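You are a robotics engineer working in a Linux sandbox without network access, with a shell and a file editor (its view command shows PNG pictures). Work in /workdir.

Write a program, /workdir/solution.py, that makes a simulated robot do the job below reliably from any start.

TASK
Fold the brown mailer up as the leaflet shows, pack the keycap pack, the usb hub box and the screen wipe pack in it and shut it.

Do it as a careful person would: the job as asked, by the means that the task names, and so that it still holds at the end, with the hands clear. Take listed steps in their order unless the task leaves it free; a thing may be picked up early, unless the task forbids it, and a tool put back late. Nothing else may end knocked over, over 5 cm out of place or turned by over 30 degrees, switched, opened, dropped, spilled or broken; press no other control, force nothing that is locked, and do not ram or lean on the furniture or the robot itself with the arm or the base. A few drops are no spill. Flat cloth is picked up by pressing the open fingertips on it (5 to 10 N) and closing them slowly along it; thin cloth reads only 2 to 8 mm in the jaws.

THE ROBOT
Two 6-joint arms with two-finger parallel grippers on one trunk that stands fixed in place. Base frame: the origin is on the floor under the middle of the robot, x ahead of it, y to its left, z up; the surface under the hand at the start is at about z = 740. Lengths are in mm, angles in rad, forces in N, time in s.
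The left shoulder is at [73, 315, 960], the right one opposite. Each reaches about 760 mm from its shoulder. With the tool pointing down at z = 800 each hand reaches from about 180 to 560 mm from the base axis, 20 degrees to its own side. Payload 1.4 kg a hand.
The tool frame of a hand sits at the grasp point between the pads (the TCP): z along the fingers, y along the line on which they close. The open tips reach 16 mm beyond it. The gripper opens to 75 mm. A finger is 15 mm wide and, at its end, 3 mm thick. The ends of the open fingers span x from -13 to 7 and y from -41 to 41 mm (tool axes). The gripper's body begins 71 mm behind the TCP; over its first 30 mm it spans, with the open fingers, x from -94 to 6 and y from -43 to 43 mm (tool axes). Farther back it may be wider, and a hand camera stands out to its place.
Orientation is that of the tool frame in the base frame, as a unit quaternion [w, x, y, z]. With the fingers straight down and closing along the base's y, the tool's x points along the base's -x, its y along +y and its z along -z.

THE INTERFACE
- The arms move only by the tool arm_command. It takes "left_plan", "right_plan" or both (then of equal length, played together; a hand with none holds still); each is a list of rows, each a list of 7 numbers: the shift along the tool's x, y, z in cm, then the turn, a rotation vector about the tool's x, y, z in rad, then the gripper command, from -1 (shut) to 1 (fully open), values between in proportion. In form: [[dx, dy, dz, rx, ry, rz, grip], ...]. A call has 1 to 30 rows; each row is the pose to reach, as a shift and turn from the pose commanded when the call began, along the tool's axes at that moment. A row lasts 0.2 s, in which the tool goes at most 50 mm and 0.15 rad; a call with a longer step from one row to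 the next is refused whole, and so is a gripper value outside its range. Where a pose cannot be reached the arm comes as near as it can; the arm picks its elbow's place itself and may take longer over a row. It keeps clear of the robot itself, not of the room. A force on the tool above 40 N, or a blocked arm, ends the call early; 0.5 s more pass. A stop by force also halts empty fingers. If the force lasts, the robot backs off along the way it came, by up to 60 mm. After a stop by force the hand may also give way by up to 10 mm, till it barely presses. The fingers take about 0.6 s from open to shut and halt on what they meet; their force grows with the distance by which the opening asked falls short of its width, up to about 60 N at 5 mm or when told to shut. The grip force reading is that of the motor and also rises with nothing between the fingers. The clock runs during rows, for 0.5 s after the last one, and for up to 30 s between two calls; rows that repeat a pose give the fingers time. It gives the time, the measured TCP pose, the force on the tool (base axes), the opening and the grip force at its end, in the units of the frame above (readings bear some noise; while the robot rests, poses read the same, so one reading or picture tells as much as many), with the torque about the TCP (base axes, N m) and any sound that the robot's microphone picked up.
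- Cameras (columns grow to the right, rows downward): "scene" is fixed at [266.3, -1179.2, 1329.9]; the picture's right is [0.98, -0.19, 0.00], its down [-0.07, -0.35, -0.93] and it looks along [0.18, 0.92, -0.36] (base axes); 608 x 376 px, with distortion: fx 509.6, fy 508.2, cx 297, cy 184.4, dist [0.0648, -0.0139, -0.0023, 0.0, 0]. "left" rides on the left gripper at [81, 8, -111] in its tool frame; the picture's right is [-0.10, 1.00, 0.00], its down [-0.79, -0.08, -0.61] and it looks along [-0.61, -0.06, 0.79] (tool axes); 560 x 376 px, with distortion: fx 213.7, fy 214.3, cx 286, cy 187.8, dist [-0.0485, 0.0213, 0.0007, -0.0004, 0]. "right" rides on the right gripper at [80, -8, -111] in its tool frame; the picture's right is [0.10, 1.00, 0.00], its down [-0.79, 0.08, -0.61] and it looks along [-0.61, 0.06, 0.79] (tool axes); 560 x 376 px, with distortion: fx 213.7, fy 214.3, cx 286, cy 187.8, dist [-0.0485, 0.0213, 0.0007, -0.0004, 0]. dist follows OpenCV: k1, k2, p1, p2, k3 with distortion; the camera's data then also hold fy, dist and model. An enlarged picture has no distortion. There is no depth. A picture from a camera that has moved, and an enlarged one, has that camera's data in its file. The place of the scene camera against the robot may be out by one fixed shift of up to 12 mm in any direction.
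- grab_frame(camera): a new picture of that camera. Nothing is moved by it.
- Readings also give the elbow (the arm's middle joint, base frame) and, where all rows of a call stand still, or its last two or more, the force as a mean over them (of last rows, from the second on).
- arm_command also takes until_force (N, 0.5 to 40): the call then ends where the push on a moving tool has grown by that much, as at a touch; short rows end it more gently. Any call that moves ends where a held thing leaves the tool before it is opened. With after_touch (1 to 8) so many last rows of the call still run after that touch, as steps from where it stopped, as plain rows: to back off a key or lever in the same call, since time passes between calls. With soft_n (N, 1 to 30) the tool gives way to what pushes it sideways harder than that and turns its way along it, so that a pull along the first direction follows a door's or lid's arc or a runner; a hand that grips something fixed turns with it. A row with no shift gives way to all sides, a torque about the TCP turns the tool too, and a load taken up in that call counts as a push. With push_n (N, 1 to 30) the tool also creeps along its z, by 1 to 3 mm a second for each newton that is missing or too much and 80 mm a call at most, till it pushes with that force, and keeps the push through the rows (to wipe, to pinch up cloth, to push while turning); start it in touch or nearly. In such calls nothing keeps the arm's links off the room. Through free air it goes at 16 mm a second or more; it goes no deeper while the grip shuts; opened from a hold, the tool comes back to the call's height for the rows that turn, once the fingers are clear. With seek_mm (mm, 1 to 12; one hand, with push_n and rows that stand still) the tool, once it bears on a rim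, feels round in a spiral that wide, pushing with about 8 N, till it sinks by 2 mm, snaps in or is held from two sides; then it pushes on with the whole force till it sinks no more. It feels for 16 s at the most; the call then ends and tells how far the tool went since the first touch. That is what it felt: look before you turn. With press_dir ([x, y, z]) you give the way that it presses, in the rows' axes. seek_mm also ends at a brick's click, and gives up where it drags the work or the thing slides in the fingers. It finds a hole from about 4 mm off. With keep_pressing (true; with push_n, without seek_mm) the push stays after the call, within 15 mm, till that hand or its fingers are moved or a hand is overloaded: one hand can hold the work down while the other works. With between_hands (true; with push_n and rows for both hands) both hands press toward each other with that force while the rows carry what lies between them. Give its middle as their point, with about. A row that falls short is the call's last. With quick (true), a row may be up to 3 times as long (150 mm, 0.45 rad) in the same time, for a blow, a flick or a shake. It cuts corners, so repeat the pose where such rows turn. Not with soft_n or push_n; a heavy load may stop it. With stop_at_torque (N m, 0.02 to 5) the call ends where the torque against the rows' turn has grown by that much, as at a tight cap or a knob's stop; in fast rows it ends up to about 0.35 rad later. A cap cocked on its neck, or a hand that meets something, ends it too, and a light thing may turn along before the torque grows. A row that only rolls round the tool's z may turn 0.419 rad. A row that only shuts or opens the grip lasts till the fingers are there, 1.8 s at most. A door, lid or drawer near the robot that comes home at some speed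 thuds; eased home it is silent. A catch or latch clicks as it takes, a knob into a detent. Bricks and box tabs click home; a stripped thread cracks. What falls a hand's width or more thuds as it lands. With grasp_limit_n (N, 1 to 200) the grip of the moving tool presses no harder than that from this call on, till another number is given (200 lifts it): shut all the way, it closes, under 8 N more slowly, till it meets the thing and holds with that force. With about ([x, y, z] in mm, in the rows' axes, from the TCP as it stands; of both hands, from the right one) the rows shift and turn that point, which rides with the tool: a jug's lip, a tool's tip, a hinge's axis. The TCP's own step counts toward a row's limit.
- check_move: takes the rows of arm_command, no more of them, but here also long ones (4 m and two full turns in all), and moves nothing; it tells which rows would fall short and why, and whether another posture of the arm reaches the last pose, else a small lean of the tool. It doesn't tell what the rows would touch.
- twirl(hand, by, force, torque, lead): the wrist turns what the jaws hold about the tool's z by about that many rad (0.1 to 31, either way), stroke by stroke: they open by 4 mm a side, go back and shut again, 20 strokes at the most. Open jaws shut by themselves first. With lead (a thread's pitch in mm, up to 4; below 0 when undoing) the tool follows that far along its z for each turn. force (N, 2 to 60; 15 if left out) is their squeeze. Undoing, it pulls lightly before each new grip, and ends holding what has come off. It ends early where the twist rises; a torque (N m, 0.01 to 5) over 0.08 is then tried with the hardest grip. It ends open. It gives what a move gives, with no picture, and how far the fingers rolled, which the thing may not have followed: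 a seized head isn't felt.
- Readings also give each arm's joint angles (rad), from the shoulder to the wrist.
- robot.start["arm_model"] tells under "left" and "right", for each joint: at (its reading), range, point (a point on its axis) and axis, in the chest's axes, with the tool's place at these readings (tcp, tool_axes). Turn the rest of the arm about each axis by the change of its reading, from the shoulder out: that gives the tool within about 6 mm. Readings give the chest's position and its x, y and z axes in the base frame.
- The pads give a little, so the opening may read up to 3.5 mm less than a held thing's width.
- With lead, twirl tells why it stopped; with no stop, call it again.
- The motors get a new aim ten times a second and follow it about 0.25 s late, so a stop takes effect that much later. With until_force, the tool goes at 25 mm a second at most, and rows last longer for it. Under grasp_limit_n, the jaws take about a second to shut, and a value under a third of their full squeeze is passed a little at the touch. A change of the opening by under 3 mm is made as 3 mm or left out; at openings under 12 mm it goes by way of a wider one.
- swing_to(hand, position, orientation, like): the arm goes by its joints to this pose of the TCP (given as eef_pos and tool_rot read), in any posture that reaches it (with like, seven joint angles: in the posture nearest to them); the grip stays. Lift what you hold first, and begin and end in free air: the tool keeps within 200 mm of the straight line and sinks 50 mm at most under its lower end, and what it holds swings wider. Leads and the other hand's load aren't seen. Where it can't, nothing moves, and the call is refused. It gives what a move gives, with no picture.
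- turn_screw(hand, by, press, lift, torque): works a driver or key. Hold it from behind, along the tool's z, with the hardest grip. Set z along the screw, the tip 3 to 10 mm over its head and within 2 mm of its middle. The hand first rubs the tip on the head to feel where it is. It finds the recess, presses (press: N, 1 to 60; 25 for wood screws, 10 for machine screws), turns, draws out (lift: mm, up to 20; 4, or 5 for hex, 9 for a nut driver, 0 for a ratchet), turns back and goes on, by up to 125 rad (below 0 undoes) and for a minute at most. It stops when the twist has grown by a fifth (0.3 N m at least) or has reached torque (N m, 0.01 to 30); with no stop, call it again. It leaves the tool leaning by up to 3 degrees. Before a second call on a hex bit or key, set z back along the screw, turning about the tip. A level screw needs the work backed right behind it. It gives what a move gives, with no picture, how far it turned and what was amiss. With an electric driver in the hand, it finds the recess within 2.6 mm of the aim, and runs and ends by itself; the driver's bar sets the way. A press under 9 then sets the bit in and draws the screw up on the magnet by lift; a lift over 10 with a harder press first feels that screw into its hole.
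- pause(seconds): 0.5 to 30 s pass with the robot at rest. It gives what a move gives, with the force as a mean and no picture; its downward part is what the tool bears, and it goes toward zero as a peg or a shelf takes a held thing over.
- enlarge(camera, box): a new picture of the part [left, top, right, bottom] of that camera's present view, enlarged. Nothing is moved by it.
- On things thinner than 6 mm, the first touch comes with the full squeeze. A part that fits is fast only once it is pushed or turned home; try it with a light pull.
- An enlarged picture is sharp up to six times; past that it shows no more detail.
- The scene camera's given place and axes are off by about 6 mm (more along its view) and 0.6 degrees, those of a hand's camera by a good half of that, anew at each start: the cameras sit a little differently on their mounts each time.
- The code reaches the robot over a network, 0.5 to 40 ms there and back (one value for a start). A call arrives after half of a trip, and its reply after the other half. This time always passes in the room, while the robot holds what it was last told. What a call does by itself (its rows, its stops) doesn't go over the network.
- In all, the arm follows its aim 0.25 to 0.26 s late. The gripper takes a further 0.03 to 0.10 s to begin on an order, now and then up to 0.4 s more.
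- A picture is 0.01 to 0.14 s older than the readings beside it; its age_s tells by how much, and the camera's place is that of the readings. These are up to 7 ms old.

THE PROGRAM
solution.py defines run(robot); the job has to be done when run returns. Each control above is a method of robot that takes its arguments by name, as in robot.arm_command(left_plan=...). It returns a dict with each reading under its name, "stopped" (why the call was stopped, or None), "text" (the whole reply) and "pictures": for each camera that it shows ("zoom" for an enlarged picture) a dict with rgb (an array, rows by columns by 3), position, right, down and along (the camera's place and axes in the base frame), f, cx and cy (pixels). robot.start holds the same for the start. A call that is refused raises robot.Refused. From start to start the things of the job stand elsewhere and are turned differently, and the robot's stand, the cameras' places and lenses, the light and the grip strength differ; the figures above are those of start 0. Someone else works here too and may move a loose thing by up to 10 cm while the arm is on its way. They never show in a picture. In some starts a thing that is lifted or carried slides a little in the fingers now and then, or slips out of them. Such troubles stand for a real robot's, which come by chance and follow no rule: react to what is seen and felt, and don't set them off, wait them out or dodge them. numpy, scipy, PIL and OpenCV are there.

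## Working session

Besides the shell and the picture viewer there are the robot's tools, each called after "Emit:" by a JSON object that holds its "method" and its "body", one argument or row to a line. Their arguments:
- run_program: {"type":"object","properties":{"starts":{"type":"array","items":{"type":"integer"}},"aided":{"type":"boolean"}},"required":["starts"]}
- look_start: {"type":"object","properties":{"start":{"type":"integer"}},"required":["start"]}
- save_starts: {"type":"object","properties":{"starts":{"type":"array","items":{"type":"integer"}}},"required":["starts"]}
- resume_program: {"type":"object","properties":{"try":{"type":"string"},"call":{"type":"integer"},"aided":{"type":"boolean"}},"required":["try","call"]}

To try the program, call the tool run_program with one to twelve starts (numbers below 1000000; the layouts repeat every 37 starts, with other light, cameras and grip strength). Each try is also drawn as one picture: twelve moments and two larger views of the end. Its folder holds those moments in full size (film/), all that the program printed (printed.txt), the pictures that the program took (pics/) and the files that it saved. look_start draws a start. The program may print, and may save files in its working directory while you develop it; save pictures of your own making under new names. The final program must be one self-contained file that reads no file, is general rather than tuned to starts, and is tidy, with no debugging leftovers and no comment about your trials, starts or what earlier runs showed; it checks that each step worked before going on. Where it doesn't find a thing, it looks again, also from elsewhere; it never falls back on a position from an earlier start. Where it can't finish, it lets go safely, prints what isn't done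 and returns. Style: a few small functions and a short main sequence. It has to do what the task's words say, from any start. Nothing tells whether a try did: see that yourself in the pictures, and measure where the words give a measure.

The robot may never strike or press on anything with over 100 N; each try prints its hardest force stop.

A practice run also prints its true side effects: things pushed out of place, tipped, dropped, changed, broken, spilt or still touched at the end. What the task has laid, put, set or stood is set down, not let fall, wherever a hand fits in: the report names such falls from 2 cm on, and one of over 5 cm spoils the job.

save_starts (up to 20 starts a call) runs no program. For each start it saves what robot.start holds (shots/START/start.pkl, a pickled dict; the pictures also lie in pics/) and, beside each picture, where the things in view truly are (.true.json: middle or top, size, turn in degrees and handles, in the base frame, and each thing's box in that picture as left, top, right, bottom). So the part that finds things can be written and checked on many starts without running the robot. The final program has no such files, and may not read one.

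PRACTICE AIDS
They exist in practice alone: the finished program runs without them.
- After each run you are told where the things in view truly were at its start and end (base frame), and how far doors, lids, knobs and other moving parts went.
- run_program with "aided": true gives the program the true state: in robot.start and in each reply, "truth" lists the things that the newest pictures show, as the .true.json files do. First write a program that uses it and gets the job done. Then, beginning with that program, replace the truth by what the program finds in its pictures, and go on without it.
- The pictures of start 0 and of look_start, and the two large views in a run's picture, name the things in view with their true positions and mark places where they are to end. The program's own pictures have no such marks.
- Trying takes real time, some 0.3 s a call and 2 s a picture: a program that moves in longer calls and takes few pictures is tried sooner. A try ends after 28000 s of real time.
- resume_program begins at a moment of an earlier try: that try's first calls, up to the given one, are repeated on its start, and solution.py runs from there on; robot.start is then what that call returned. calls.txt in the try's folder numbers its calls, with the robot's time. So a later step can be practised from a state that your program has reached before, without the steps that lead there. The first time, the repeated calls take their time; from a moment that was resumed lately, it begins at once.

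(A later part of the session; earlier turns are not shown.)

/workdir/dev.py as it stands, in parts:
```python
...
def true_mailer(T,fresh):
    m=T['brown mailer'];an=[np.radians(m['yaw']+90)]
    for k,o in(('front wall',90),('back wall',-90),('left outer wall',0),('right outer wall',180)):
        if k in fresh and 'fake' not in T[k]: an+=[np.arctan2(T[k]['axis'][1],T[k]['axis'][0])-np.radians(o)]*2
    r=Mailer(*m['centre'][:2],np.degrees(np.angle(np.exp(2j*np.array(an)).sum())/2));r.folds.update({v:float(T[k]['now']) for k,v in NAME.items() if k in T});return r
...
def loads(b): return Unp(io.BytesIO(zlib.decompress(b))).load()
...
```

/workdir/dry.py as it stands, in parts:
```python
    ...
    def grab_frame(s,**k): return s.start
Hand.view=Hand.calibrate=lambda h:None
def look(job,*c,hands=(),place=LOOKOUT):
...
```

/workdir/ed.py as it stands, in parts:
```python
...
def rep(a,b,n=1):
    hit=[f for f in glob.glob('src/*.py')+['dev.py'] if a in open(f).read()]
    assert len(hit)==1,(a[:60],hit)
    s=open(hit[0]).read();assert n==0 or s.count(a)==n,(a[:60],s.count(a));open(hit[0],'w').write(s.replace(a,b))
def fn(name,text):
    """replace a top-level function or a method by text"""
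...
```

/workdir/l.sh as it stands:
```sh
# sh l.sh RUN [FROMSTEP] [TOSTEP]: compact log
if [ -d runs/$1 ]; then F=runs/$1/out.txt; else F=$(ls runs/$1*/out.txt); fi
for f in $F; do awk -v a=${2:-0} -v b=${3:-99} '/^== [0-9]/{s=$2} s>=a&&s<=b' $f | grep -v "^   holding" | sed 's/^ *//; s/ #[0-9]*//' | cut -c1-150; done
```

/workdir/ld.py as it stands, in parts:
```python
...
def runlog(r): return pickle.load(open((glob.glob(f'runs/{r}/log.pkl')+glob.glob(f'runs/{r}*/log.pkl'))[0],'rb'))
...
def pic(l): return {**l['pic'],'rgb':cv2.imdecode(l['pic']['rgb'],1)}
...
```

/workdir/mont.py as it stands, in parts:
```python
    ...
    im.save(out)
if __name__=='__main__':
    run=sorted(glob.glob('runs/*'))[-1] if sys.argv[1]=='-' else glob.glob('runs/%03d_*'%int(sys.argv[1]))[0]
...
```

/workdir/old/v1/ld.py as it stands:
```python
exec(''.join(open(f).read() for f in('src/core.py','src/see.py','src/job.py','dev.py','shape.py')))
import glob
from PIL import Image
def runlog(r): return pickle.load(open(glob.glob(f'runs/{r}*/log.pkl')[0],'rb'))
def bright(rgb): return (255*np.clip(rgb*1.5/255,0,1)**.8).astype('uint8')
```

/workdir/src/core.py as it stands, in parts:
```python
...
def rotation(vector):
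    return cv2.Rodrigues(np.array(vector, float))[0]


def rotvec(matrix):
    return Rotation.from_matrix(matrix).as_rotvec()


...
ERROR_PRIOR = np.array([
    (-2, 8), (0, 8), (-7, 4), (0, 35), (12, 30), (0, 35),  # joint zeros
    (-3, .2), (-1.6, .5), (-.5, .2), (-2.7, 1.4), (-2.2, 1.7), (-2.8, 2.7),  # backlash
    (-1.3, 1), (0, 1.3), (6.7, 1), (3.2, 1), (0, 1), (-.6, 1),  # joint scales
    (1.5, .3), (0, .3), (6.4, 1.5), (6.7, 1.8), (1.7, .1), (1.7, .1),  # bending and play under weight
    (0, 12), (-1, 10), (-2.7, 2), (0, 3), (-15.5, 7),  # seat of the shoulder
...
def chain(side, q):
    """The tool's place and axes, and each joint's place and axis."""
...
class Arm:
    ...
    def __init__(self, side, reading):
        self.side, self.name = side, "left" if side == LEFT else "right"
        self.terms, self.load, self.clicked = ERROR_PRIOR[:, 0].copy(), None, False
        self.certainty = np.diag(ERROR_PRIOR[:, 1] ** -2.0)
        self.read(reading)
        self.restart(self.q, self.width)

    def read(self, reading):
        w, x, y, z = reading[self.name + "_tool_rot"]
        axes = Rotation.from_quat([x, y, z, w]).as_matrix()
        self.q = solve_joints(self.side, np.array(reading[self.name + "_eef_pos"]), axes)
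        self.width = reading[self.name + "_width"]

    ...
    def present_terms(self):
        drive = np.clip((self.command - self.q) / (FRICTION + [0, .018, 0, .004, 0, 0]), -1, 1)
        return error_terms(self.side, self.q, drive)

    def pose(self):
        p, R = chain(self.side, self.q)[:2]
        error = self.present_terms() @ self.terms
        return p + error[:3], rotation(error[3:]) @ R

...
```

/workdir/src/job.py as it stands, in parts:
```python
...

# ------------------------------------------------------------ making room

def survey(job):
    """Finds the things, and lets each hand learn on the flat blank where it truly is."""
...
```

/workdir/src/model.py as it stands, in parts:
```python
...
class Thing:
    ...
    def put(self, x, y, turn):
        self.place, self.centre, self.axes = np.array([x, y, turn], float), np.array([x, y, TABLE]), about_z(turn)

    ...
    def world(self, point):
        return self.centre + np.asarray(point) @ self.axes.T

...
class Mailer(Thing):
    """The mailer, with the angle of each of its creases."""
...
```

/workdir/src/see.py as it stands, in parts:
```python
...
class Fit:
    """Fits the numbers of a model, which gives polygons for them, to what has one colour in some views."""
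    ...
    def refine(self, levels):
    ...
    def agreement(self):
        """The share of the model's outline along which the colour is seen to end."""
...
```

View /workdir/v/m.png

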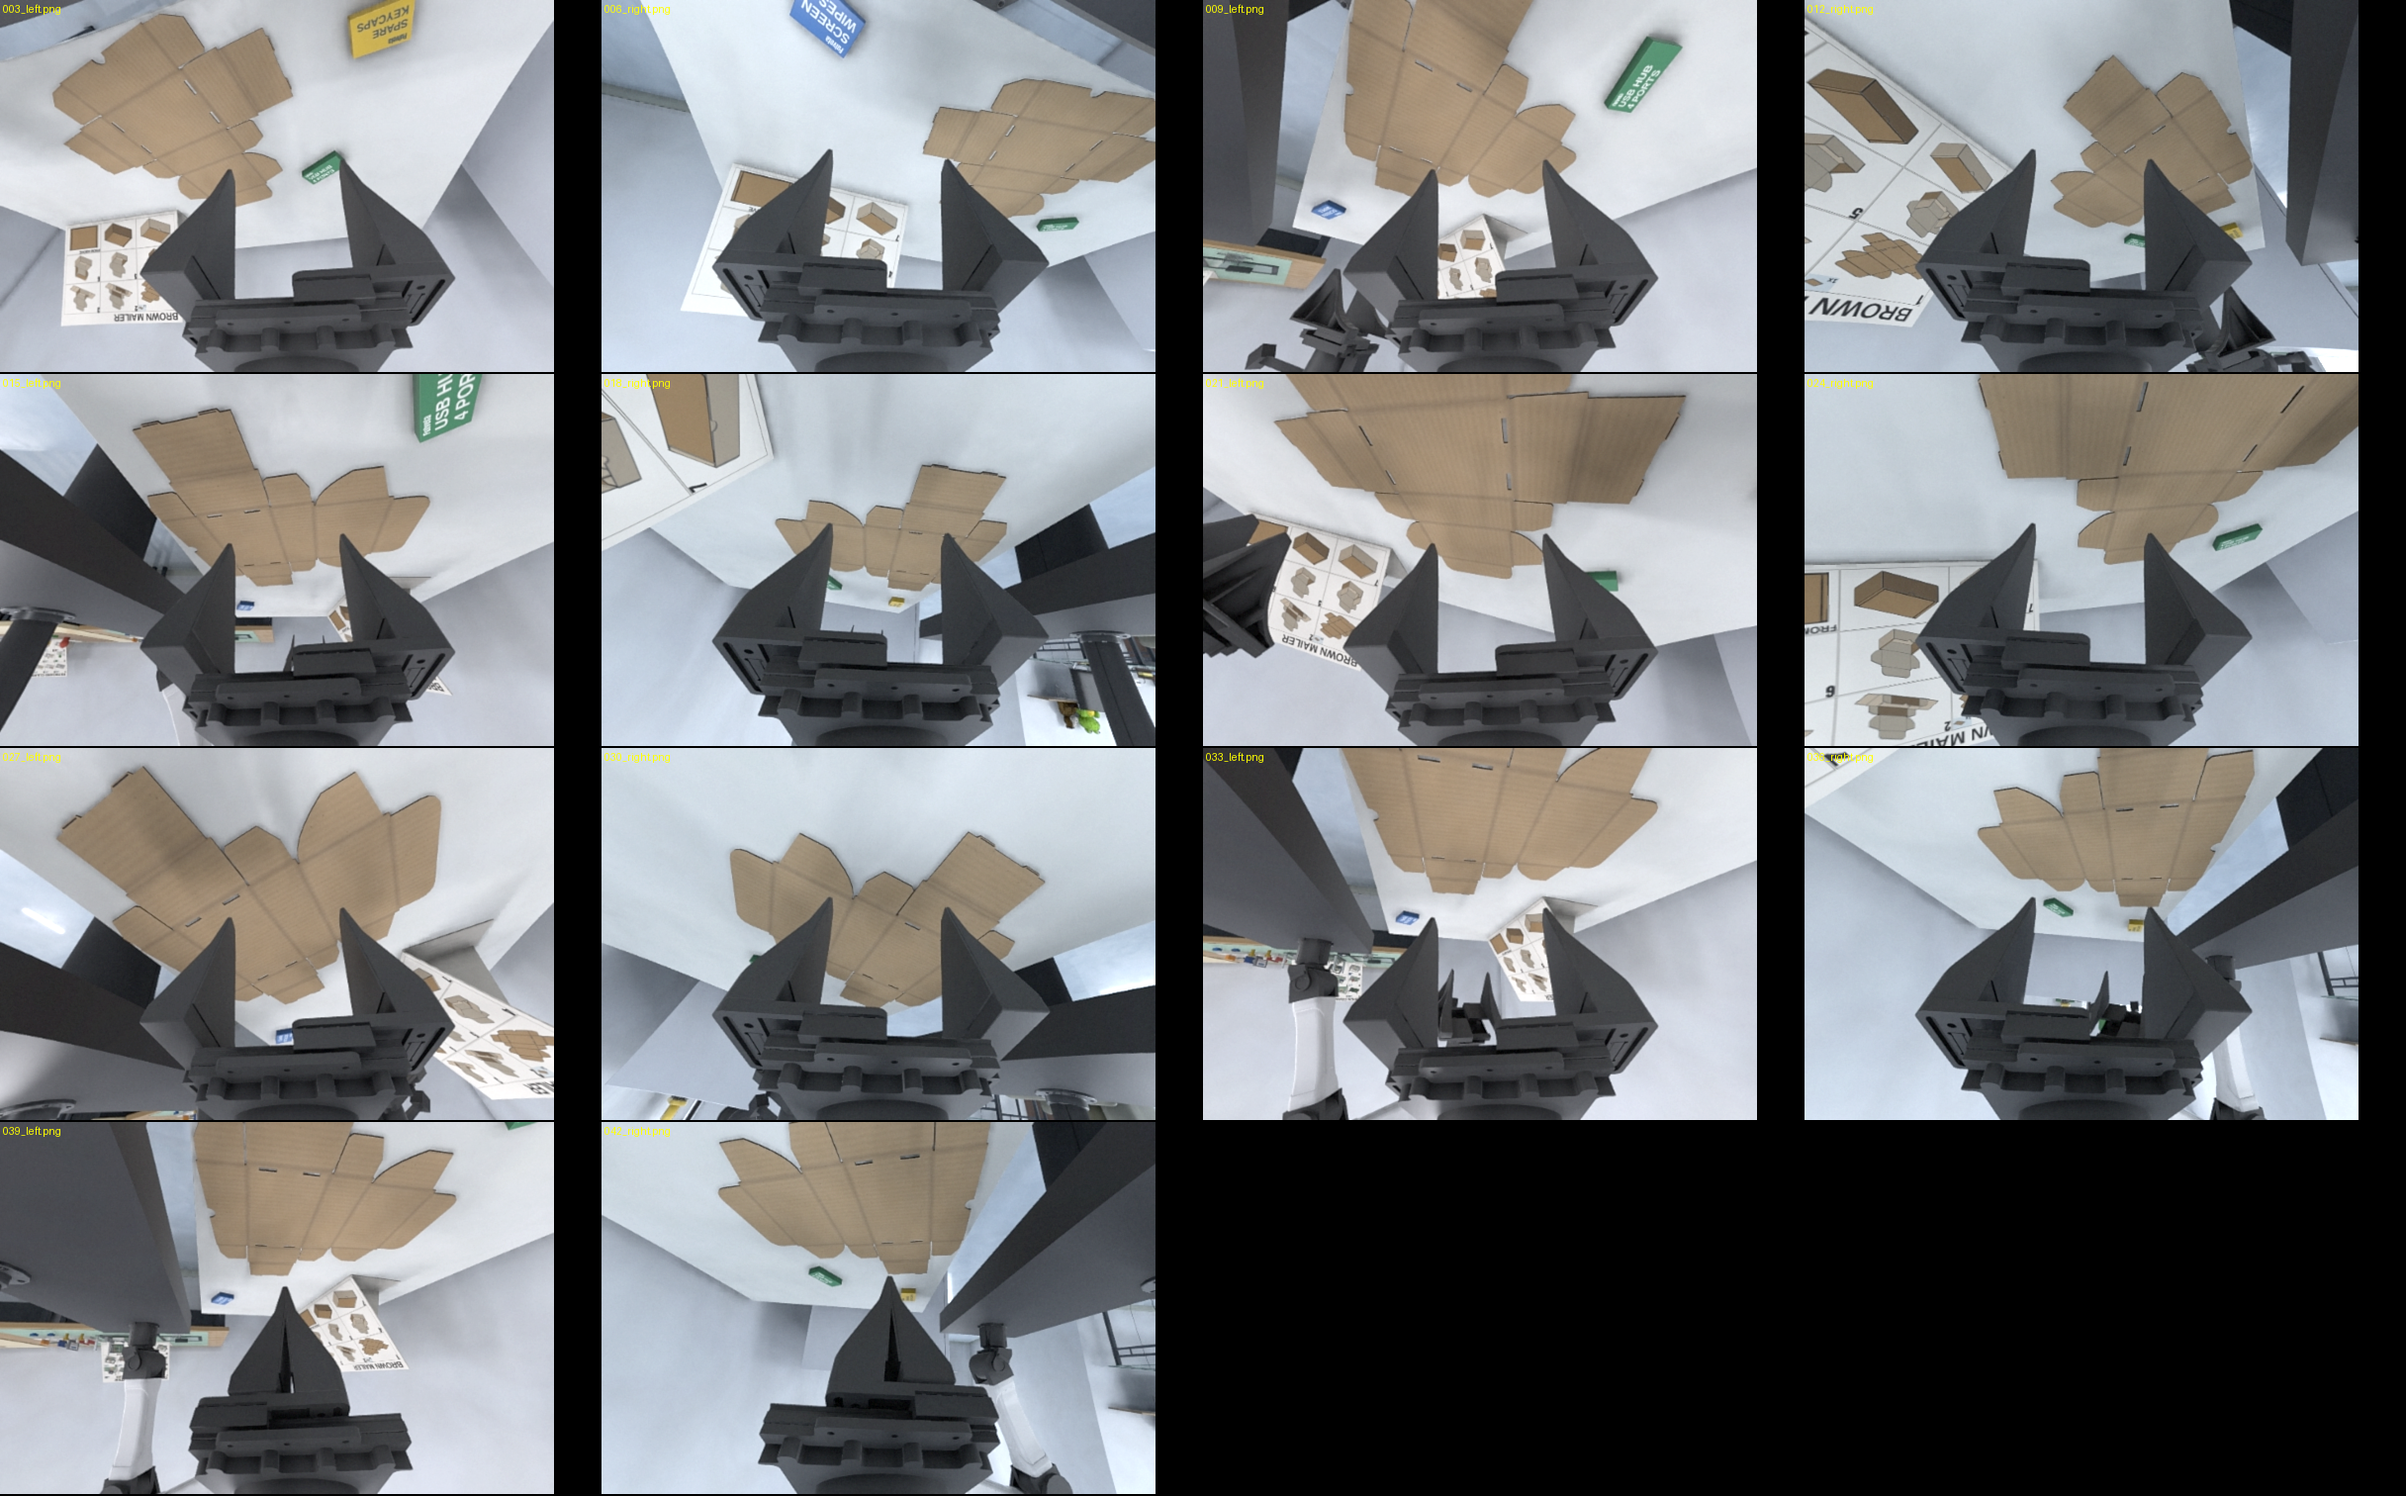

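```bash
cd /workdir; for f in $(ls -d runs/{08,09,10}*/out.txt 2>/dev/null); do l=$(awk '/^== [0-9]/{s=$2; on=1} on&&s==0' $f | grep " look " | head -1); [ -n "$l" ] && echo "$f $l" | sed 's/runs.//; s/.out.txt//'; done | cut -c1-110; grep -n "def calibrate" -A14 old/v6/job.py; grep -n "def survey" -A16 old/v6/job.py; cat ld.py
```

```text
080_start13  look 0 #35 [230 130 -12] a=0.99 err[-21.8 -11.7 6.1]
080_start17  look 0 #35 [299 -123 20] a=0.99 err[-0.5 8.9 -0.4]
080_start20  look 0 #35 [421 36 -19] a=0.99 err[14.4 6. 3. ]
080_start22  look 0 #35 [355 -28 -35] a=0.99 err[-8.5 17.2 0.8]
080_start25  look 0 #35 [350 -54 -28] a=0.99 err[11.4 -5.3 -0.1]
080_start3  look 0 #35 [272 -11 -6] a=0.99 err[-12.5 3.1 1.8]
084_start38  look 0 #35 [373 75 -22] a=0.99 err[20.7 -0.1 0.6]
084_start39  look 0 #35 [387 -59 -3] a=0.99 err[-7.2 8.3 -2.1]
084_start43  look 0 #35 [419 168 5] a=0.99 err[12.5 8.1 6.2]
084_start52  look 0 #36 [349 149 -12] a=0.99 err[-17.7 -40.4 -0.6]
084_start63  look 0 #35 [294 114 -4] a=0.99 err[-4.6 -0.8 -1.6]
084_start72  look 0 #35 [471 -21 3] a=0.99 err[ 1. -3.3 -3.4]
086_start20  look 0 #35 [423 36 -19] a=0.99 err[15.7 5.7 2.9]
086_start27  look 0 #35 [427 111 15] a=0.99 err[-15.8 21.7 -2.9]
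086_start3  look 0 #35 [274 -11 -5] a=0.99 err[-11.4 3.1 2.1]
086_start38  look 0 #35 [372 76 -23] a=0.99 err[19.9 0.7 0.3]
086_start4  look 0 #35 [376 86 -20] a=0.99 err[ 7.5 -5.4 2.6]
086_start43  look 0 #35 [420 169 5] a=0.98 err[13. 8.5 6.3]
086_start52  look 0 #36 [350 148 -12] a=0.99 err[-16.6 -41.3 0. ]
086_start7  look 0 #35 [438 94 16] a=0.99 err[ 2.8 7.9 -3. ]
099_start10  look 0 #35 [378 16 23] a=0.99 err[-6. 23.1 -2.8]
099_start11  look 0 #35 [341 116 -22] a=0.98 err[-26.3 -4.1 4.1]
099_start12  look 0 #35 [268 21 -1] a=0.99 err[ 4.2 -5.9 -2. ]
099_start16  look 0 #35 [343 21 -31] a=0.99 err[ 4.1 -1.6 0.5]
099_start5  look 0 #35 [318 26 14] a=0.99 err[-0.3 -7.6 -0.1]
099_start7  look 0 #35 [438 93 16] a=0.99 err[ 3.3 6.7 -2.9]
099_start8  look 0 #35 [323 51 8] a=0.98 err[-6.4 2.6 -2.2]
099_start9  look 0 #35 [336 -121 20] a=0.99 err[-11.1 10.8 -1.4]
100_start18  look 0 #35 [324 185 -28] a=0.99 err[ 5.2 -4.1 3.8]
100_start19  look 0 #35 [440 141 18] a=0.99 err[-16.3 -10.5 -2. ]
100_start21  look 0 #35 [390 -51 -14] a=0.99 err[-3.6 4.9 -1.4]
100_start23  look 0 #35 [256 33 -2] a=0.99 err[12.4 2.7 -0. ]
100_start24  look 0 #35 [400 79 33] a=0.99 err[-7.7 5.2 0.4]
100_start29  look 0 #35 [485 -64 40] a=0.99 err[11.3 10.6 2.2]
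100_start5  look 0 #35 [317 26 14] a=0.99 err[-0.8 -7.6 -0.2]
100_start9  look 0 #35 [337 -122 20] a=0.99 err[-10.4 10.2 -1.5]
102_start13  look 0 #35 [231 130 -12] a=0.98 err[-20.9 -11.5 6.1]
102_start23  look 0 #35 [257 33 -2] a=0.99 err[12.6 3.2 0.2]
102_start30  look 0 #35 [449 -113 22] a=0.99 err[-1.6 2.9 -0.3]
102_start31  look 0 #35 [398 48 -10] a=0.99 err[-14.7 19.8 4.8]
102_start32  look 0 #35 [427 -62 21] a=0.99 err[ 1.3 8.9 -0.7]
102_start33  look 0 #35 [315 62 -11] a=0.99 err[12.9 -0.9 3.3]
102_start34  look 0 #35 [483 19 29] a=0.99 err[-0.7 1.8 0.2]
102_start36  look 0 #35 [377 15 11] a=0.99 err[-21.9 -1.7 1.2]
106_start1  look 0 #35 [373 75 -23] a=0.99 err[20.6 -0.2 0.3]
106_start15  look 0 #41 [348 172 -12] a=0.99 err[-18.8 -16.7 -0.6]
106_start17  look 0 #35 [303 -123 20] a=0.99 err[3.2 8.5 0.3]
106_start2  look 0 #35 [386 -59 -3] a=0.99 err[-8.5 7.7 -2.5]
106_start26  look 0 #35 [293 113 -4] a=0.99 err[-5.6 -2.4 -1.3]
106_start27  look 0 #35 [428 111 15] a=0.98 err[-15. 21.8 -2.8]
106_start28  look 0 #35 [460 29 6] a=0.99 err[ 8.1 5.6 -1.4]
106_start35  look 0 #35 [470 -22 4] a=0.99 err[-0.1 -4. -3.1]
108_start1118  look 0 #35 [292 38 -2] a=0.79 err[-36.9 -9.7 -12.1]
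63:    def calibrate(self):
64-        """Learns how the hand differs from its readings, from how the flat blank appears to it."""
65-        view, blank, scale = self.view(), self.job.mailer, np.repeat([1, .01], 3)
66-        centre = blank.world((50, 0, 0))
67-        faces = [face - centre for face in blank.faces()]
68-        fit = Fit([view], "brown", lambda x: [centre - x[:3] + face @ rotation(x[3:] * scale[3:]) for face in faces],
69-                  np.zeros(6), np.repeat([40, 10], 3))
70-        fit.refine((4, 4, 3, 3, 2, 2, 1, 1, 1))
71-        if fit.agreement() > .85:
72-            self.learn(fit.x * scale, fit.covariance * np.outer(scale, scale), centre)
73-
74-    def lean_wall(self, angle, moves=3):
75-        """Shifts the hand that pinches the front wall till that leans outward by this angle."""
76-        for _ in range(moves):
77-            miss = np.degrees(self.side * self.pose()[1][2, 1]) - angle
147:def survey(job):
148-    """Finds the things, and lets each hand learn on the flat blank where it truly is."""
149-    job.search(job.mailer)
150-    for place in (((-20, 190, 200), (45, 15, 0)), ((20, 230, 130), (90, 25, 0)), ((-70, 130, 130), (0, 20, 15)),
151-                  ((30, 150, 110), (110, 10, -10)), LOOKOUT):
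152-        job.travel({hand: [hand.at(*place, 75, frame=BENCH)] for hand in job.arms})
153-        for hand in job.arms:
154-            hand.calibrate()
155-    views = job.look()
156-    x, y, turn = job.mailer.place
157-    job.table_edge, job.table_middle = table_edge(views, min(x - 60, 370)), y
158-    job.site = np.array([max(390, job.table_edge + 68), 0, 0])
159-    job.first_site = np.clip((np.vstack(job.mailer.faces())[:, 0].max() - 290, y, turn),
160-                             (max(292, job.table_edge + 58), 0, 0), (max(360, job.table_edge + 58), 130, 20))
161-    job.search(*job.packs)
162-
163-
for _f in('src/core.py','src/model.py','src/see.py','src/job.py','src/steps.py','dev.py','shape.py'): exec(compile(open(_f).read(),_f,'exec'))
import glob
from PIL import Image
def runlog(r): return pickle.load(open((glob.glob(f'runs/{r}/log.pkl')+glob.glob(f'runs/{r}*/log.pkl'))[0],'rb'))
def bright(rgb): return (255*np.clip(rgb*1.5/255,0,1)**.8).astype('uint8')
def pic(l): return {**l['pic'],'rgb':cv2.imdecode(l['pic']['rgb'],1)}
def sheet(ims,cols=3,name='v/m.png',scale=1):
    ims=[cv2.resize(i,ims[0].shape[1::-1]) for i in ims];ims=ims+[ims[0]*0]*(-len(ims)%cols);im=np.vstack([np.hstack(ims[i:i+cols]) for i in range(0,len(ims),cols)])
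    Image.fromarray(cv2.resize(im,None,fx=scale,fy=scale,interpolation=cv2.INTER_AREA)).save(name)
def getview(l):
    b=loads(l['state']);h=b.hand(1 if l['cam']=='left' else -1);b.robot=types.SimpleNamespace(grab_frame=lambda camera:{'pictures':{camera:pic(l)}});return h.view(),b,h
def resid(v,faces,colour='brown'):
    f=Fit([v],colour,None,[0],[1]);s=v.silhouette(faces);seen=f.seen[0];k=f.known[0]
    im=np.stack([seen,.5*(seen+s),s],2)*.6+.4*((seen+s)>0)[...,None]*abs(seen-s)[...,None]*np.stack([seen,0*s,s],2)
    im=np.where(k[...,None]>0,im,.2+.1*s[...,None]);return np.uint8(im*255)
```

```bash
cd /workdir; for r in 102_start13 086_start43 102_start31; do sh l.sh $r 0 0; done; ls old; grep -n "ERROR_PRIOR = " -A9 old/v6/core.py | head -12; grep -ln "ERROR_PRIOR" *.py
```

```text
== 0 find the things call 0 t=0
locate mailer True [229 132 -13] 
learn left [-11.6 -13.4   0.7 -23.1 -54.8  93. ] [0.4 0.4 0.6 5.2 3.3 2.8] 0.98
learn right [-9.8 -3.3 -0.1  8.  69.3  7.9] [0.3 0.6 0.6 2.8 3.6 2.5] 0.97
learn left [  1.7  -4.9   2.1 -30.8 -10.7  13. ] [0.2 0.3 0.3 2.4 2.  1.6] 0.98
learn right [ -4.7  -6.9   0.3 -16.5  29.8  15.5] [0.7 1.  0.6 3.4 4.4 5.6] 0.96
learn left [ 3.4 -2.9  0.9 16.4 -3.7  7.4] [0.3 0.6 0.4 4.6 3.2 3.1] 0.98
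learn right [-2.3 -0.7  3.   6.5 -4.7  3.1] [0.4 0.6 0.6 2.7 3.9 1.9] 0.98
learn left [ 0.5 -0.8  2.  -2.9 17.7 -0.8] [0.2 0.2 0.2 2.6 1.6 1.5] 0.98
learn right [-2.4  0.1  2.   4.  -2.6 13. ] [0.6 1.2 0.9 4.7 5.9 5.4] 0.94
learn left [ 6.2 -1.4 -1.  -5.2 -5.2 -2.8] [0.7 0.6 0.8 5.2 3.7 3.7] 0.97
learn right [-8.4  1.  -0.7  5.7 29.8  7. ] [0.4 0.6 0.6 2.8 3.1 2.8] 0.98
look 0 [231 130 -12] a=0.98 err[-20.9 -11.5 6.1]
locate screen True [288 -239 -63] err[ 5.9 -3.3  5.3]
locate usb hu True [403 477 -76] err[-50.1   9.2   3.5]
locate keycap False [0 0 0] 
locate keycap False [0 0 0] 
locate keycap True [227 455 -78] err[-48.8  -1.    1.2]
sites [292 130 0] [390 0 0] edge 200.0
== 0 find the things call 0 t=0
locate mailer True [416 170 5] 
learn left [ 12.1   3.5   0.7   6.8 -11.6   4.8] [0.3 0.3 0.4 3.7 3.2 2.2] 0.98
learn right [ 22.9  15.1   5.7   8.7 -20.7  78.2] [0.5 0.9 0.7 4.  3.6 3.5] 0.96
learn left [  4.   -2.8   6.7 -14.5 -15.6   4.9] [0.4 0.6 0.6 4.4 3.  3.2] 0.98
learn right [ -6.1  -4.1  -9.9 -17.1  28.1  14.3] [0.6 1.3 0.6 4.  4.5 4.6] 0.94
learn left [ 0.3 -1.3 -0.7 16.7 -2.4  8.7] [0.3 0.3 0.3 2.  2.2 2.1] 0.98
learn right [-2.5 -0.1  1.6  7.2  4.9  7. ] [0.5 0.7 0.6 2.4 2.9 3. ] 0.97
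learn left [-1.1  1.  -3.  -4.8  4.1  5.3] [0.4 0.4 0.3 3.6 3.  2.2] 0.98
learn right [-2.8  0.6  3.   5.9  0.8  8.2] [0.4 0.7 0.6 3.3 2.9 2.9] 0.97
learn left [  5.7   0.8   2.3  -3.6 -19.4   8.8] [0.5 0.8 1.  5.8 4.7 5.1] 0.97
learn right [-8.9  1.  -3.4  1.5 19.2 12.6] [0.6 1.  0.7 3.4 3.3 3.4] 0.95
look 0 [420 169 5] a=0.98 err[13. 8.5 6.3]
locate screen True [566 -214 6] err[36.6 24.8  9.2]
locate usb hu True [557 450 -68] err[-5.7 27.3  8.4]
locate keycap True [451 498 39] err[-12.3  17.8   5. ]
sites [388 130 5] [398 0 0] edge 330.0
== 0 find the things call 0 t=0
locate mailer True [397 48 -10] 
learn left [ -9.   10.4  13.4 -60.8 -13.  103.8] [0.4 0.3 0.6 3.7 4.  2.8] 0.98
learn right [ -4.    7.8  -9.  -13.8  17.4   3.4] [0.4 0.5 0.7 3.8 3.6 2.7] 0.98
learn left [  1.1  -1.4   3.3 -25.7 -13.3   8.9] [0.3 0.3 0.4 2.3 2.1 1.7] 0.98
learn right [ -2.5   0.4  -5.6 -14.6  30.2   3.2] [0.4 0.4 0.4 2.6 2.3 2.8] 0.98
learn left [ 2.2 -1.  -1.  14.1 -5.7  8.3] [0.3 0.3 0.4 2.3 2.4 2.2] 0.98
learn right [-2.4 -1.4 -0.6  1.3  5.3  2.4] [0.3 0.4 0.3 2.  2.4 1.9] 0.98
learn left [ 0.4 -0.9 -1.8 -5.8 10.3  0.3] [0.2 0.2 0.2 1.8 1.7 1.2] 0.99
learn right [-1.4  1.9  1.2  2.9 -3.6  1. ] [0.2 0.2 0.3 2.1 1.8 1.3] 0.99
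learn left [  5.5   0.9   1.4  -4.  -13.    7.6] [0.3 0.4 0.4 3.5 3.  3. ] 0.97
learn right [-6.9 -1.2 -3.1  1.4 18.3  5.9] [0.3 0.4 0.4 2.5 2.3 2. ] 0.98
look 0 [398 48 -10] a=0.99 err[-14.7 19.8 4.8]
locate screen True [316 -257 38] err[ 2.2 14.4  3.5]
locate usb hu True [452 405 73] err[-37.4  25.2   5.1]
locate keycap True [322 339 -54] err[-32.7  16.9   6.9]
sites [360 48 0] [390 0 0] edge 200.0
e1.py
e10.py
e11.py
e2.py
e3.py
e4.py
e5.py
e6.py
e7.py
e8.py
e9.py
f1.py
final1.py
g1.py
g2.py
g3.py
g4.py
g5.py
geo0.py
k0.py
k1.py
v1
v2
v3
v4
v5
v6
v7
64:ERROR_PRIOR = np.array([
65-    (-2, 8), (0, 8), (-7, 4), (0, 35), (12, 30), (0, 35),  # joint zeros
66-    (-3, .2), (-1.6, .5), (-.5, .2), (-2.7, 1.4), (-2.2, 1.7), (-2.8, 2.7),  # backlash
67-    (-1.3, 1), (0, 1.3), (6.7, 1), (3.2, 1), (0, 1), (-.6, 1),  # joint scales
68-    (1.5, .3), (0, .3), (6.4, 1.5), (6.7, 1.8), (1.7, .1), (1.7, .1),  # bending and play under weight
69-    (0, 12), (-1, 10), (-2.7, 2), (0, 3), (-15.5, 7),  # seat of the shoulder
70-    (-1.8, .3), (0, .3), (-1.4, .5), (0, 2.5), (-2, 1),  # seat of the hand
71-    (-2.5, .1), (-2.7, .1), (-.8, .1)])  # link lengths
72-
73-
solution.py
```

```bash
cd /workdir; mkdir -p old/v8; cp src/*.py dev.py old/v8/; cat ed.py; cat > e.py <<'EOF'
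from ed import *
fn('Arm.learn', '')
fn('Hand.calibrate', '')
rep('''        self.certainty = np.diag(ERROR_PRIOR[:, 1] ** -2.0)
''', '')
rep('ERROR_PRIOR[:, 0].copy(), None', 'ERROR_PRIOR[:, 0], None')
rep('''# ------------------------------------------------------------ making room

''', '''# ------------------------------------------------------------- the survey

class Sighting:
    """How the flat blank lies as seen from a hand, with that hand's readings at the time."""
    MIDDLE = (50, 0, 0)

    def __init__(self, hand, blank):
        view, middle, scale = hand.view(), blank.world(self.MIDDLE), np.repeat([1, .01], 3)
        faces = [face - middle for face in blank.faces()]
        fit = Fit([view], "brown", lambda x: [middle + x[:3] + face @ rotation(-x[3:] * scale[3:]) for face in faces],
                  np.zeros(6), np.repeat([40, 10], 3))
        (shift, turn), (p, R) = np.split(fit.refine((4, 4, 3, 3, 2, 2, 1, 1, 1)) * scale, 2), hand.pose()
        self.hand, self.reading, self.terms = hand, chain(hand.side, hand.q)[:2], hand.present_terms()
        self.middle, self.axes, self.clear = R.T @ (middle + shift - p), R.T @ rotation(turn) @ blank.axes, fit.agreement() > .9
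        self.weights = np.linalg.inv(np.linalg.cholesky(fit.covariance + np.diag(np.repeat([.6, .25], 3)) ** 2)) / scale

    def misfit(self, blank):
        (p, R), (shift, turn) = self.reading, np.split(self.terms @ self.hand.terms, 2)
        R = rotation(turn) @ R
        return self.weights @ np.r_[p + shift + R @ self.middle - blank.world(self.MIDDLE), rotvec(R @ self.axes @ blank.axes.T)]


def calibrate(job, sightings):
    """Sets the blank's place and the hands' error terms so that they explain the sightings; gives the misfit that is left."""
    def misfit(x):
        job.mailer.put(*first + x[:3] * (100, 100, 20))
        for hand, part in zip(job.arms, np.split(x[3:], 2)):
            hand.terms = ERROR_PRIOR[:, 0] + ERROR_PRIOR[:, 1] * part
        return np.concatenate([x, *(each.misfit(job.mailer) for each in sightings)])
    first = job.mailer.place
    return np.square(misfit(least_squares(misfit, np.zeros(3 + 2 * len(ERROR_PRIOR)), method="lm", ftol=1e-3).x)).mean()


''')
EOF
python3 e.py; cat > y1.py <<'EOF'
exec(open('ld.py').read())
import os,sys
out={}
seen=set()
for f in sorted(glob.glob('runs/*/log.pkl'),reverse=True):
    d=f.split('/')[1];st=int(d.split('start')[1].split('_')[0])
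    if st in seen or int(d[:3])<78: continue
    if 'learn' not in open(f.replace('log.pkl','out.txt')).read(): continue
    if st%2!=int(sys.argv[1]): continue
    seen.add(st);L=pickle.load(open(f,'rb'))
    n=L['looks'][0][0];ls=[l for l in L['log'] if l['n']<=n and l['cam']!='scene'][-12:]
    try:
        S_=[]
        for l in ls:
            b=loads(l['state']);h=b.hand(1 if l['cam']=='left' else -1);b.robot=types.SimpleNamespace(grab_frame=lambda camera:{'pictures':{camera:pic(l)}});b.wait=lambda t:None
            s=Sighting(h,b.mailer);s.side=h.side;s.q=h.q;s.hand=None;s.old=h.terms;S_.append(vars(s))
        out[st]=dict(S=S_,true=true_mailer(ls[-1]['T'],ls[-1]['fresh']).place,first=b.mailer.place,run=d)
        print(d,[int(s['clear']) for s in S_],flush=True)
    except Exception as e: print(d,repr(e))
pickle.dump(out,open(f'v/sight{sys.argv[1]}.pkl','wb'))
EOF
(python3 y1.py 0 > /tmp/a0 2>&1 & python3 y1.py 1 > /tmp/a1 2>&1; wait); cat /tmp/a0 /tmp/a1 | tr -d ', '
```

```text
import glob
def rep(a,b,n=1):
    hit=[f for f in glob.glob('src/*.py')+['dev.py'] if a in open(f).read()]
    assert len(hit)==1,(a[:60],hit)
    s=open(hit[0]).read();assert n==0 or s.count(a)==n,(a[:60],s.count(a));open(hit[0],'w').write(s.replace(a,b))
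def fn(name,text):
    """replace a top-level function or a method by text"""
    import ast
    hit=[]
    for f in glob.glob('src/*.py'):
        t=ast.parse(open(f).read())
        for n in t.body:
            for m,full in [(n,getattr(n,'name',''))]+([(m,n.name+'.'+getattr(m,'name','')) for m in n.body] if isinstance(n,ast.ClassDef) else []):
                if full==name: hit.append((f,min([m.lineno]+[d.lineno for d in m.decorator_list]),m.end_lineno))
    assert len(hit)==1,(name,hit)
    f,a,b=hit[0];L=open(f).read().split('\n');L[a-1:b]=text.strip('\n').split('\n') if text else [];open(f,'w').write('\n'.join(L))
108_start1118[111111111111]
106_start28[111111111111]
106_start26[111111111111]
106_start2[111111111111]
102_start36[111111111111]
102_start34[111111111111]
102_start32[111111111111]
102_start30[111111111111]
100_start24[111111111111]
100_start18[111111111111]
099_start8[111111111111]
099_start16[111111111111]
099_start12[111111111111]
099_start10[111111111111]
086_start52[111011111111]
086_start4[111111111111]
086_start38[111111111111]
086_start20[111111111111]
084_start72[111111111111]
080_start22[111111111111]
106_start35[111111111111]
106_start27[111111111111]
106_start17[111111111111]
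106_start15[111011111111]
106_start1[111111111111]
102_start33[111111111111]
102_start31[111111111111]
102_start23[111111111111]
102_start13[111111111111]
100_start9[111111111111]
100_start5[111111111111]
100_start29[111111111111]
100_start21[111111111111]
100_start19[111111111111]
099_start7[111111111111]
099_start11[111111111111]
086_start43[111111111111]
086_start3[111111111111]
084_start63[111111111111]
084_start39[111111111111]
080_start25[111111111111]
```

```bash
cd /workdir; cat > y2.py <<'EOF'
exec(open('ld.py').read())
D={**pickle.load(open('v/sight0.pkl','rb')),**pickle.load(open('v/sight1.pkl','rb'))}
def mk(d):
    arms=[types.SimpleNamespace(terms=None) for _ in range(2)];job=types.SimpleNamespace(arms=arms,mailer=Mailer(*d['first']));SS=[]
    for s in d['S']:
        o=Sighting.__new__(Sighting);vars(o).update(s);o.hand=arms[int(s['side']<0)];SS.append(o)
    return job,SS
raw=lambda s,m:np.linalg.solve(s.weights,s.misfit(m))*np.repeat([1,1000],3)
if __name__=='__main__':
  E=[]
  for st,d in sorted(D.items()):
    job,SS=mk(d)
    for s in SS[8:10]: s.hand.terms=s.old
    old=[raw(s,job.mailer) for s in SS[8:10]]
    calibrate(job,[s for s in SS[:8] if s.clear]);new=[raw(s,job.mailer) for s in SS[8:10]]
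    t=time.time();c=calibrate(job,[s for s in SS[:10] if s.clear]);t=time.time()-t
    E.append((old,new))
    print(st,'gauge',d['first']-d['true'],job.mailer.place-d['true'],f'cost {c:.2f} t {t:.1f} old',np.linalg.norm(np.array(old)[:,:3],axis=1),'new',np.linalg.norm(np.array(new)[:,:3],axis=1))
  E=np.array(E);print(np.sqrt((E**2).mean((0,2))));print(E.mean(0))
EOF
python3 y2.py | sed 's/  */ /g'
```

```text
1 gauge [20.6 2. 0.2] [-23.4 0.6 0.3] cost 0.50 t 0.2 old [1.4 2.8] new [0.9 3.4]
2 gauge [-8.6 7.8 -2.3] [-2.3 -0. 0. ] cost 0.23 t 0.2 old [4.3 2.9] new [1.7 1.2]
3 gauge [-11.2 1.8 1.9] [-3. -2.5 -0.4] cost 0.43 t 0.2 old [1.6 4.5] new [3.6 2. ]
4 gauge [ 6.3 -5.6 2.4] [-4.8 -1.3 0.1] cost 0.20 t 0.2 old [1.9 4.9] new [1. 2.]
5 gauge [-0.8 -6.7 -0.3] [-9.7 -0.7 -0.2] cost 0.34 t 0.2 old [2.1 1.7] new [2. 1.7]
7 gauge [ 4.9 5.6 -2.7] [ 5. -1. -0.2] cost 0.21 t 0.2 old [4.6 3.2] new [1.5 0.5]
8 gauge [-4.3 2.7 -1.8] [-10.5 -3.1 0. ] cost 0.28 t 0.2 old [4.5 1.6] new [2.3 1.2]
9 gauge [-10. 11.2 -1.5] [ 1.5 -5.7 -0.9] cost 0.24 t 0.2 old [1.7 0.9] new [1.2 0.2]
10 gauge [-5.9 23.1 -2.6] [-6.5 -1.7 -0. ] cost 0.30 t 0.2 old [6. 3.1] new [2.8 0.7]
11 gauge [-27.6 -3.4 3.7] [-11.3 4.3 0.6] cost 0.31 t 0.2 old [2.4 7.6] new [1. 3.9]
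12 gauge [ 5.8 -5.3 -2. ] [-14.4 -1.1 -0.1] cost 0.47 t 0.2 old [5.1 1.3] new [3.1 1.6]
13 gauge [-23.5 -9.6 5.6] [-3.6 1. 0.5] cost 0.61 t 0.2 old [6.4 8.5] new [1.9 2.4]
15 gauge [-17. -15.4 -0.4] [13.8 0.8 -0. ] cost 0.24 t 0.2 old [0.4 6.3] new [0.8 2.4]
16 gauge [ 5.3 -1.1 0.7] [-7.1 -1.2 -0.1] cost 0.22 t 0.2 old [0.5 2.3] new [0.6 1.5]
17 gauge [3.1 8. 0.3] [-0.8 -3.6 -0.4] cost 0.21 t 0.2 old [0.6 0.6] new [1.5 0.9]
18 gauge [ 4.5 -3.8 3.6] [-0.6 2.8 0.4] cost 0.27 t 0.2 old [3.2 6.6] new [1. 1.9]
19 gauge [-16. -9.8 -1.6] [ 7.9 -1.6 0.6] cost 0.30 t 0.2 old [3.3 4.9] new [1.7 2.1]
20 gauge [14.5 7.2 2.6] [ 2.2 -2.1 -0. ] cost 0.28 t 0.2 old [3. 3.8] new [1.1 1.3]
21 gauge [-4.2 3.6 -1.3] [ 6.2 -5.4 -0.4] cost 0.27 t 0.2 old [2.2 0.8] new [1.3 1. ]
22 gauge [-7.8 15.8 1. ] [ 1.2 -3.1 -0.4] cost 0.24 t 0.2 old [1.2 3.4] new [1.8 2.2]
23 gauge [12.6 3.7 0. ] [-13.2 0.5 -0. ] cost 0.24 t 0.2 old [1.5 0.9] new [1.7 0.6]
24 gauge [-6.9 6.2 0.4] [ 6.5 -2.1 -0.4] cost 0.33 t 0.2 old [1.7 3. ] new [1.9 2.5]
25 gauge [11.5 -5.7 0.1] [-12.5 0. 0. ] cost 0.36 t 0.2 old [1.4 2.8] new [1.2 2.8]
26 gauge [-4.1 -0.7 -1.2] [-0. -1.7 -0.2] cost 0.43 t 0.2 old [2.2 2. ] new [1.1 2.8]
27 gauge [-13.3 21.3 -2.3] [ 8.2 -3.4 -0.4] cost 0.29 t 0.2 old [3.5 2. ] new [0.8 1.6]
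28 gauge [ 8.3 5.3 -1.3] [ 7.4 -5. -0.4] cost 0.36 t 0.2 old [2.4 1.2] new [1.2 1.7]
29 gauge [12. 11.3 2. ] [ 1.8 1.2 -0. ] cost 0.25 t 0.2 old [2.3 2.6] new [1.4 0.9]
30 gauge [-0.9 3.3 -0.3] [ 3.4 -3.3 -0.4] cost 0.23 t 0.2 old [1.8 0.8] new [2.2 0.8]
31 gauge [-15.9 20.3 4.1] [ 0.2 -4.5 -0.7] cost 0.33 t 0.2 old [5.8 7.7] new [1.7 2.9]
32 gauge [ 1.4 8.6 -0.8] [-6.1 -5.8 -0.6] cost 0.33 t 0.2 old [1.8 2.3] new [1.6 2.1]
33 gauge [12.4 0.4 2.8] [-10.9 -0.8 -0. ] cost 0.28 t 0.2 old [1.6 5.9] new [1.5 2.5]
34 gauge [0.1 2.7 0.2] [ 1.6 -0.7 -0. ] cost 0.21 t 0.2 old [2. 2.5] new [2.4 2.2]
35 gauge [ 0. -3.6 -3. ] [ 3.2 -3.2 -0.2] cost 0.32 t 0.2 old [3.7 4.3] new [1. 1.4]
36 gauge [-21.6 0.7 1. ] [-0.9 1.1 0.1] cost 0.22 t 0.2 old [1.9 2.5] new [2.9 1.6]
38 gauge [19.8 2. 0.2] [-22.5 0.9 0.3] cost 0.55 t 0.2 old [1.9 2.8] new [1.7 3.5]
39 gauge [-7.6 8.8 -2. ] [-2.6 0.3 0.1] cost 0.29 t 0.2 old [4.4 1.8] new [2. 1.]
43 gauge [9.3 9.9 5.8] [-0.4 2. 0.4] cost 0.28 t 0.2 old [6.2 9.6] new [1.6 2.5]
52 gauge [-15.7 -40.4 0.2] [14.8 1.2 -0.1] cost 0.34 t 0.1 old [1.7 3.6] new [2. 0.2]
63 gauge [-3.7 0.3 -1.2] [-0. -1.1 -0.2] cost 0.36 t 0.2 old [2.4 1.8] new [1.6 2.4]
72 gauge [ 1.4 -4.2 -3.1] [ 2.2 -3.4 -0.3] cost 0.23 t 0.2 old [4.6 2.6] new [1.7 0.6]
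1118 gauge [-34.8 -12.6 -10.9] [-10.9 -3. 0.3] cost 5.22 t 0.2 old [17. 14.2] new [6.8 1.4]
[[4. 1.1 1.2 3.6 9.7 5.1]
 [1.6 0.9 0.9 3.3 4.2 2.8]]
[[[ 1.2 0.1 0.4 1.4 -2. 0.3]
 [ 1. -0. 0.4 -0.3 -3.7 -0. ]]

 [[ 0.9 0. 0.3 1.2 -1.7 0.1]
 [ 1. 0.1 0.4 -0.3 -3.8 -0.1]]]
```

```bash
cd /workdir; cat > y3.py <<'EOF'
exec(open('y2.py').read().split("if __name__")[0])
for st in (1118,8):
    job,SS=mk(D[st]);calibrate(job,SS[:10])
    for s in SS: print(s.side,raw(s,job.mailer))
    for a in job.arms: print((a.terms-ERROR_PRIOR[:,0])/ERROR_PRIOR[:,1])
L=runlog('108_start1118');b=loads(L['marks']['1']['state'])
for h in b.arms: print(np.array(h.mounts)*np.repeat([1,1000],3))
L=runlog('099_start8');b=loads(L['marks']['1']['state'])
for h in b.arms: print(np.array(h.mounts)*np.repeat([1,1000],3))
EOF
python3 y3.py | sed 's/  */ /g'
```

```text
1 [ -4.9 -3.7 3.1 -13.4 -4.2 -56.8]
-1 [ 0.4 0.7 -0.3 -0.2 2.2 -2.1]
1 [ 1.7 1.1 -1.5 9.8 3.6 17.9]
-1 [ 0.2 -0.1 -0.2 -3. -1.9 -0.5]
1 [ 0.8 1.7 -0.6 0.3 4.3 10. ]
-1 [-0.8 -0.6 0.8 -0.2 5. -0.9]
1 [ 0.6 -0.6 -0.5 -2.5 -2.7 16.3]
-1 [-0.1 -0. -0.7 -2.8 -1.9 1.4]
1 [ 1.6 2.2 -1.1 6.4 2. 4.2]
-1 [ 0.2 -0.1 0.9 -2.6 0.4 0.5]
1 [ 1.7 4.2 -1.1 6.3 3.8 16.4]
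-1 [-1.2 1.9 1.3 0.6 6.9 1.4]
[-0.2 2. 2. 0.3 -0.3 -1.5 -2.8 1.3 -0.6 2. -4.4 -2. -1. 0.2 -0.4 0. 1.8 3.2 1. 0.7 -0.4 -1.4 -0. -0. -0.3 -0. -0.5 -0.6 -3.3 -0.5 -0. 1.7 -2. -1.4 -0.1 -0.2 0. ]
[-0.2 -0.1 0.3 1.4 0. -1.9 -0. -0.6 -0. 0.6 -0.5 0.5 -0.1 -0.2 -0.2 0.4 0.1 -0.2 -0.3 0.2 -0.3 -0.1 0. -0. 0.3 0. -1.4 0.7 0.2 0.4 0.3 0.4 0.3 -1. -0.1 -0. 0.1]
1 [-0.2 -0.6 -1. -0.8 1. -1.6]
-1 [-0. 0.6 -0.7 -2.2 2.8 -0.3]
1 [-0.3 -0. 0.2 4.7 -1.1 0.9]
-1 [-0.3 -0.4 0.3 -2.1 0.9 1. ]
1 [-0. 0.3 0.3 -3.9 3.8 -0.6]
-1 [-0.4 -0.6 0.6 4.5 2.1 2.3]
1 [ 0. 0.3 -0.3 1.1 -1.8 0.7]
-1 [ 0.6 -0.1 -0.5 -4.1 -0.6 -0.7]
1 [ 1. 0.2 0.8 1.6 4.7 -3.5]
-1 [ 0.1 0.1 0.2 -2.8 -2.6 -1.4]
1 [-0.9 -1.5 0.4 -0.1 3. -5.8]
-1 [-1.7 1.1 -0.4 -0.6 5.1 2.3]
[ 0. -0. 0. 0.6 -0.4 -1. -0.2 -0.4 0.4 0.4 -0.4 -0.1 0.1 -0.2 0.2 -0. 0.1 -0.2 -0.3 0.1 0.2 -0.1 0. -0. -0.3 -0.1 -0.9 -0.3 -0.4 0.2 0.2 0. -0.5 -0.9 -0. 0.1 0. ]
[-0.2 0.3 0.4 1.4 -0. -1.7 -0.2 -0.5 0.2 0.6 -0.2 0.5 0. -0.3 0.2 -0. 0.1 0.1 -0.4 0.2 0.2 -0.1 0. -0. 0.3 0.1 -1.1 0.2 0. 0.1 0.2 0.2 1.2 -1. -0.1 0. 0.1]
[[ 83.1 30.6 -108.2 -428.6 -673.6 1705.7]
 [ 84. 6.8 -107.9 -495.3 -548.8 1602.7]
 [ 83.8 6.5 -108.1 -494.9 -546. 1602.1]]
[[ 74.4 -10.8 -107.4 -534.1 -475.8 1416.4]
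 [ 74.7 -10.5 -107.4 -534.8 -478.9 1418.1]
 [ 74.7 -10.6 -107.5 -535.6 -478.5 1417. ]]
[[ 79.4 9.4 -113.8 -494.5 -544.3 1604. ]
 [ 79.5 8.8 -113.8 -498. -542.4 1601.9]
 [ 79.1 8.8 -114.2 -494. -539. 1602. ]]
[[ 78. -11.6 -112.7 -528.9 -478.3 1414.7]
 [ 78.3 -11.2 -112.6 -529. -481.2 1415.7]
 [ 78.3 -11.3 -112.6 -529.7 -480.5 1415.9]]
```

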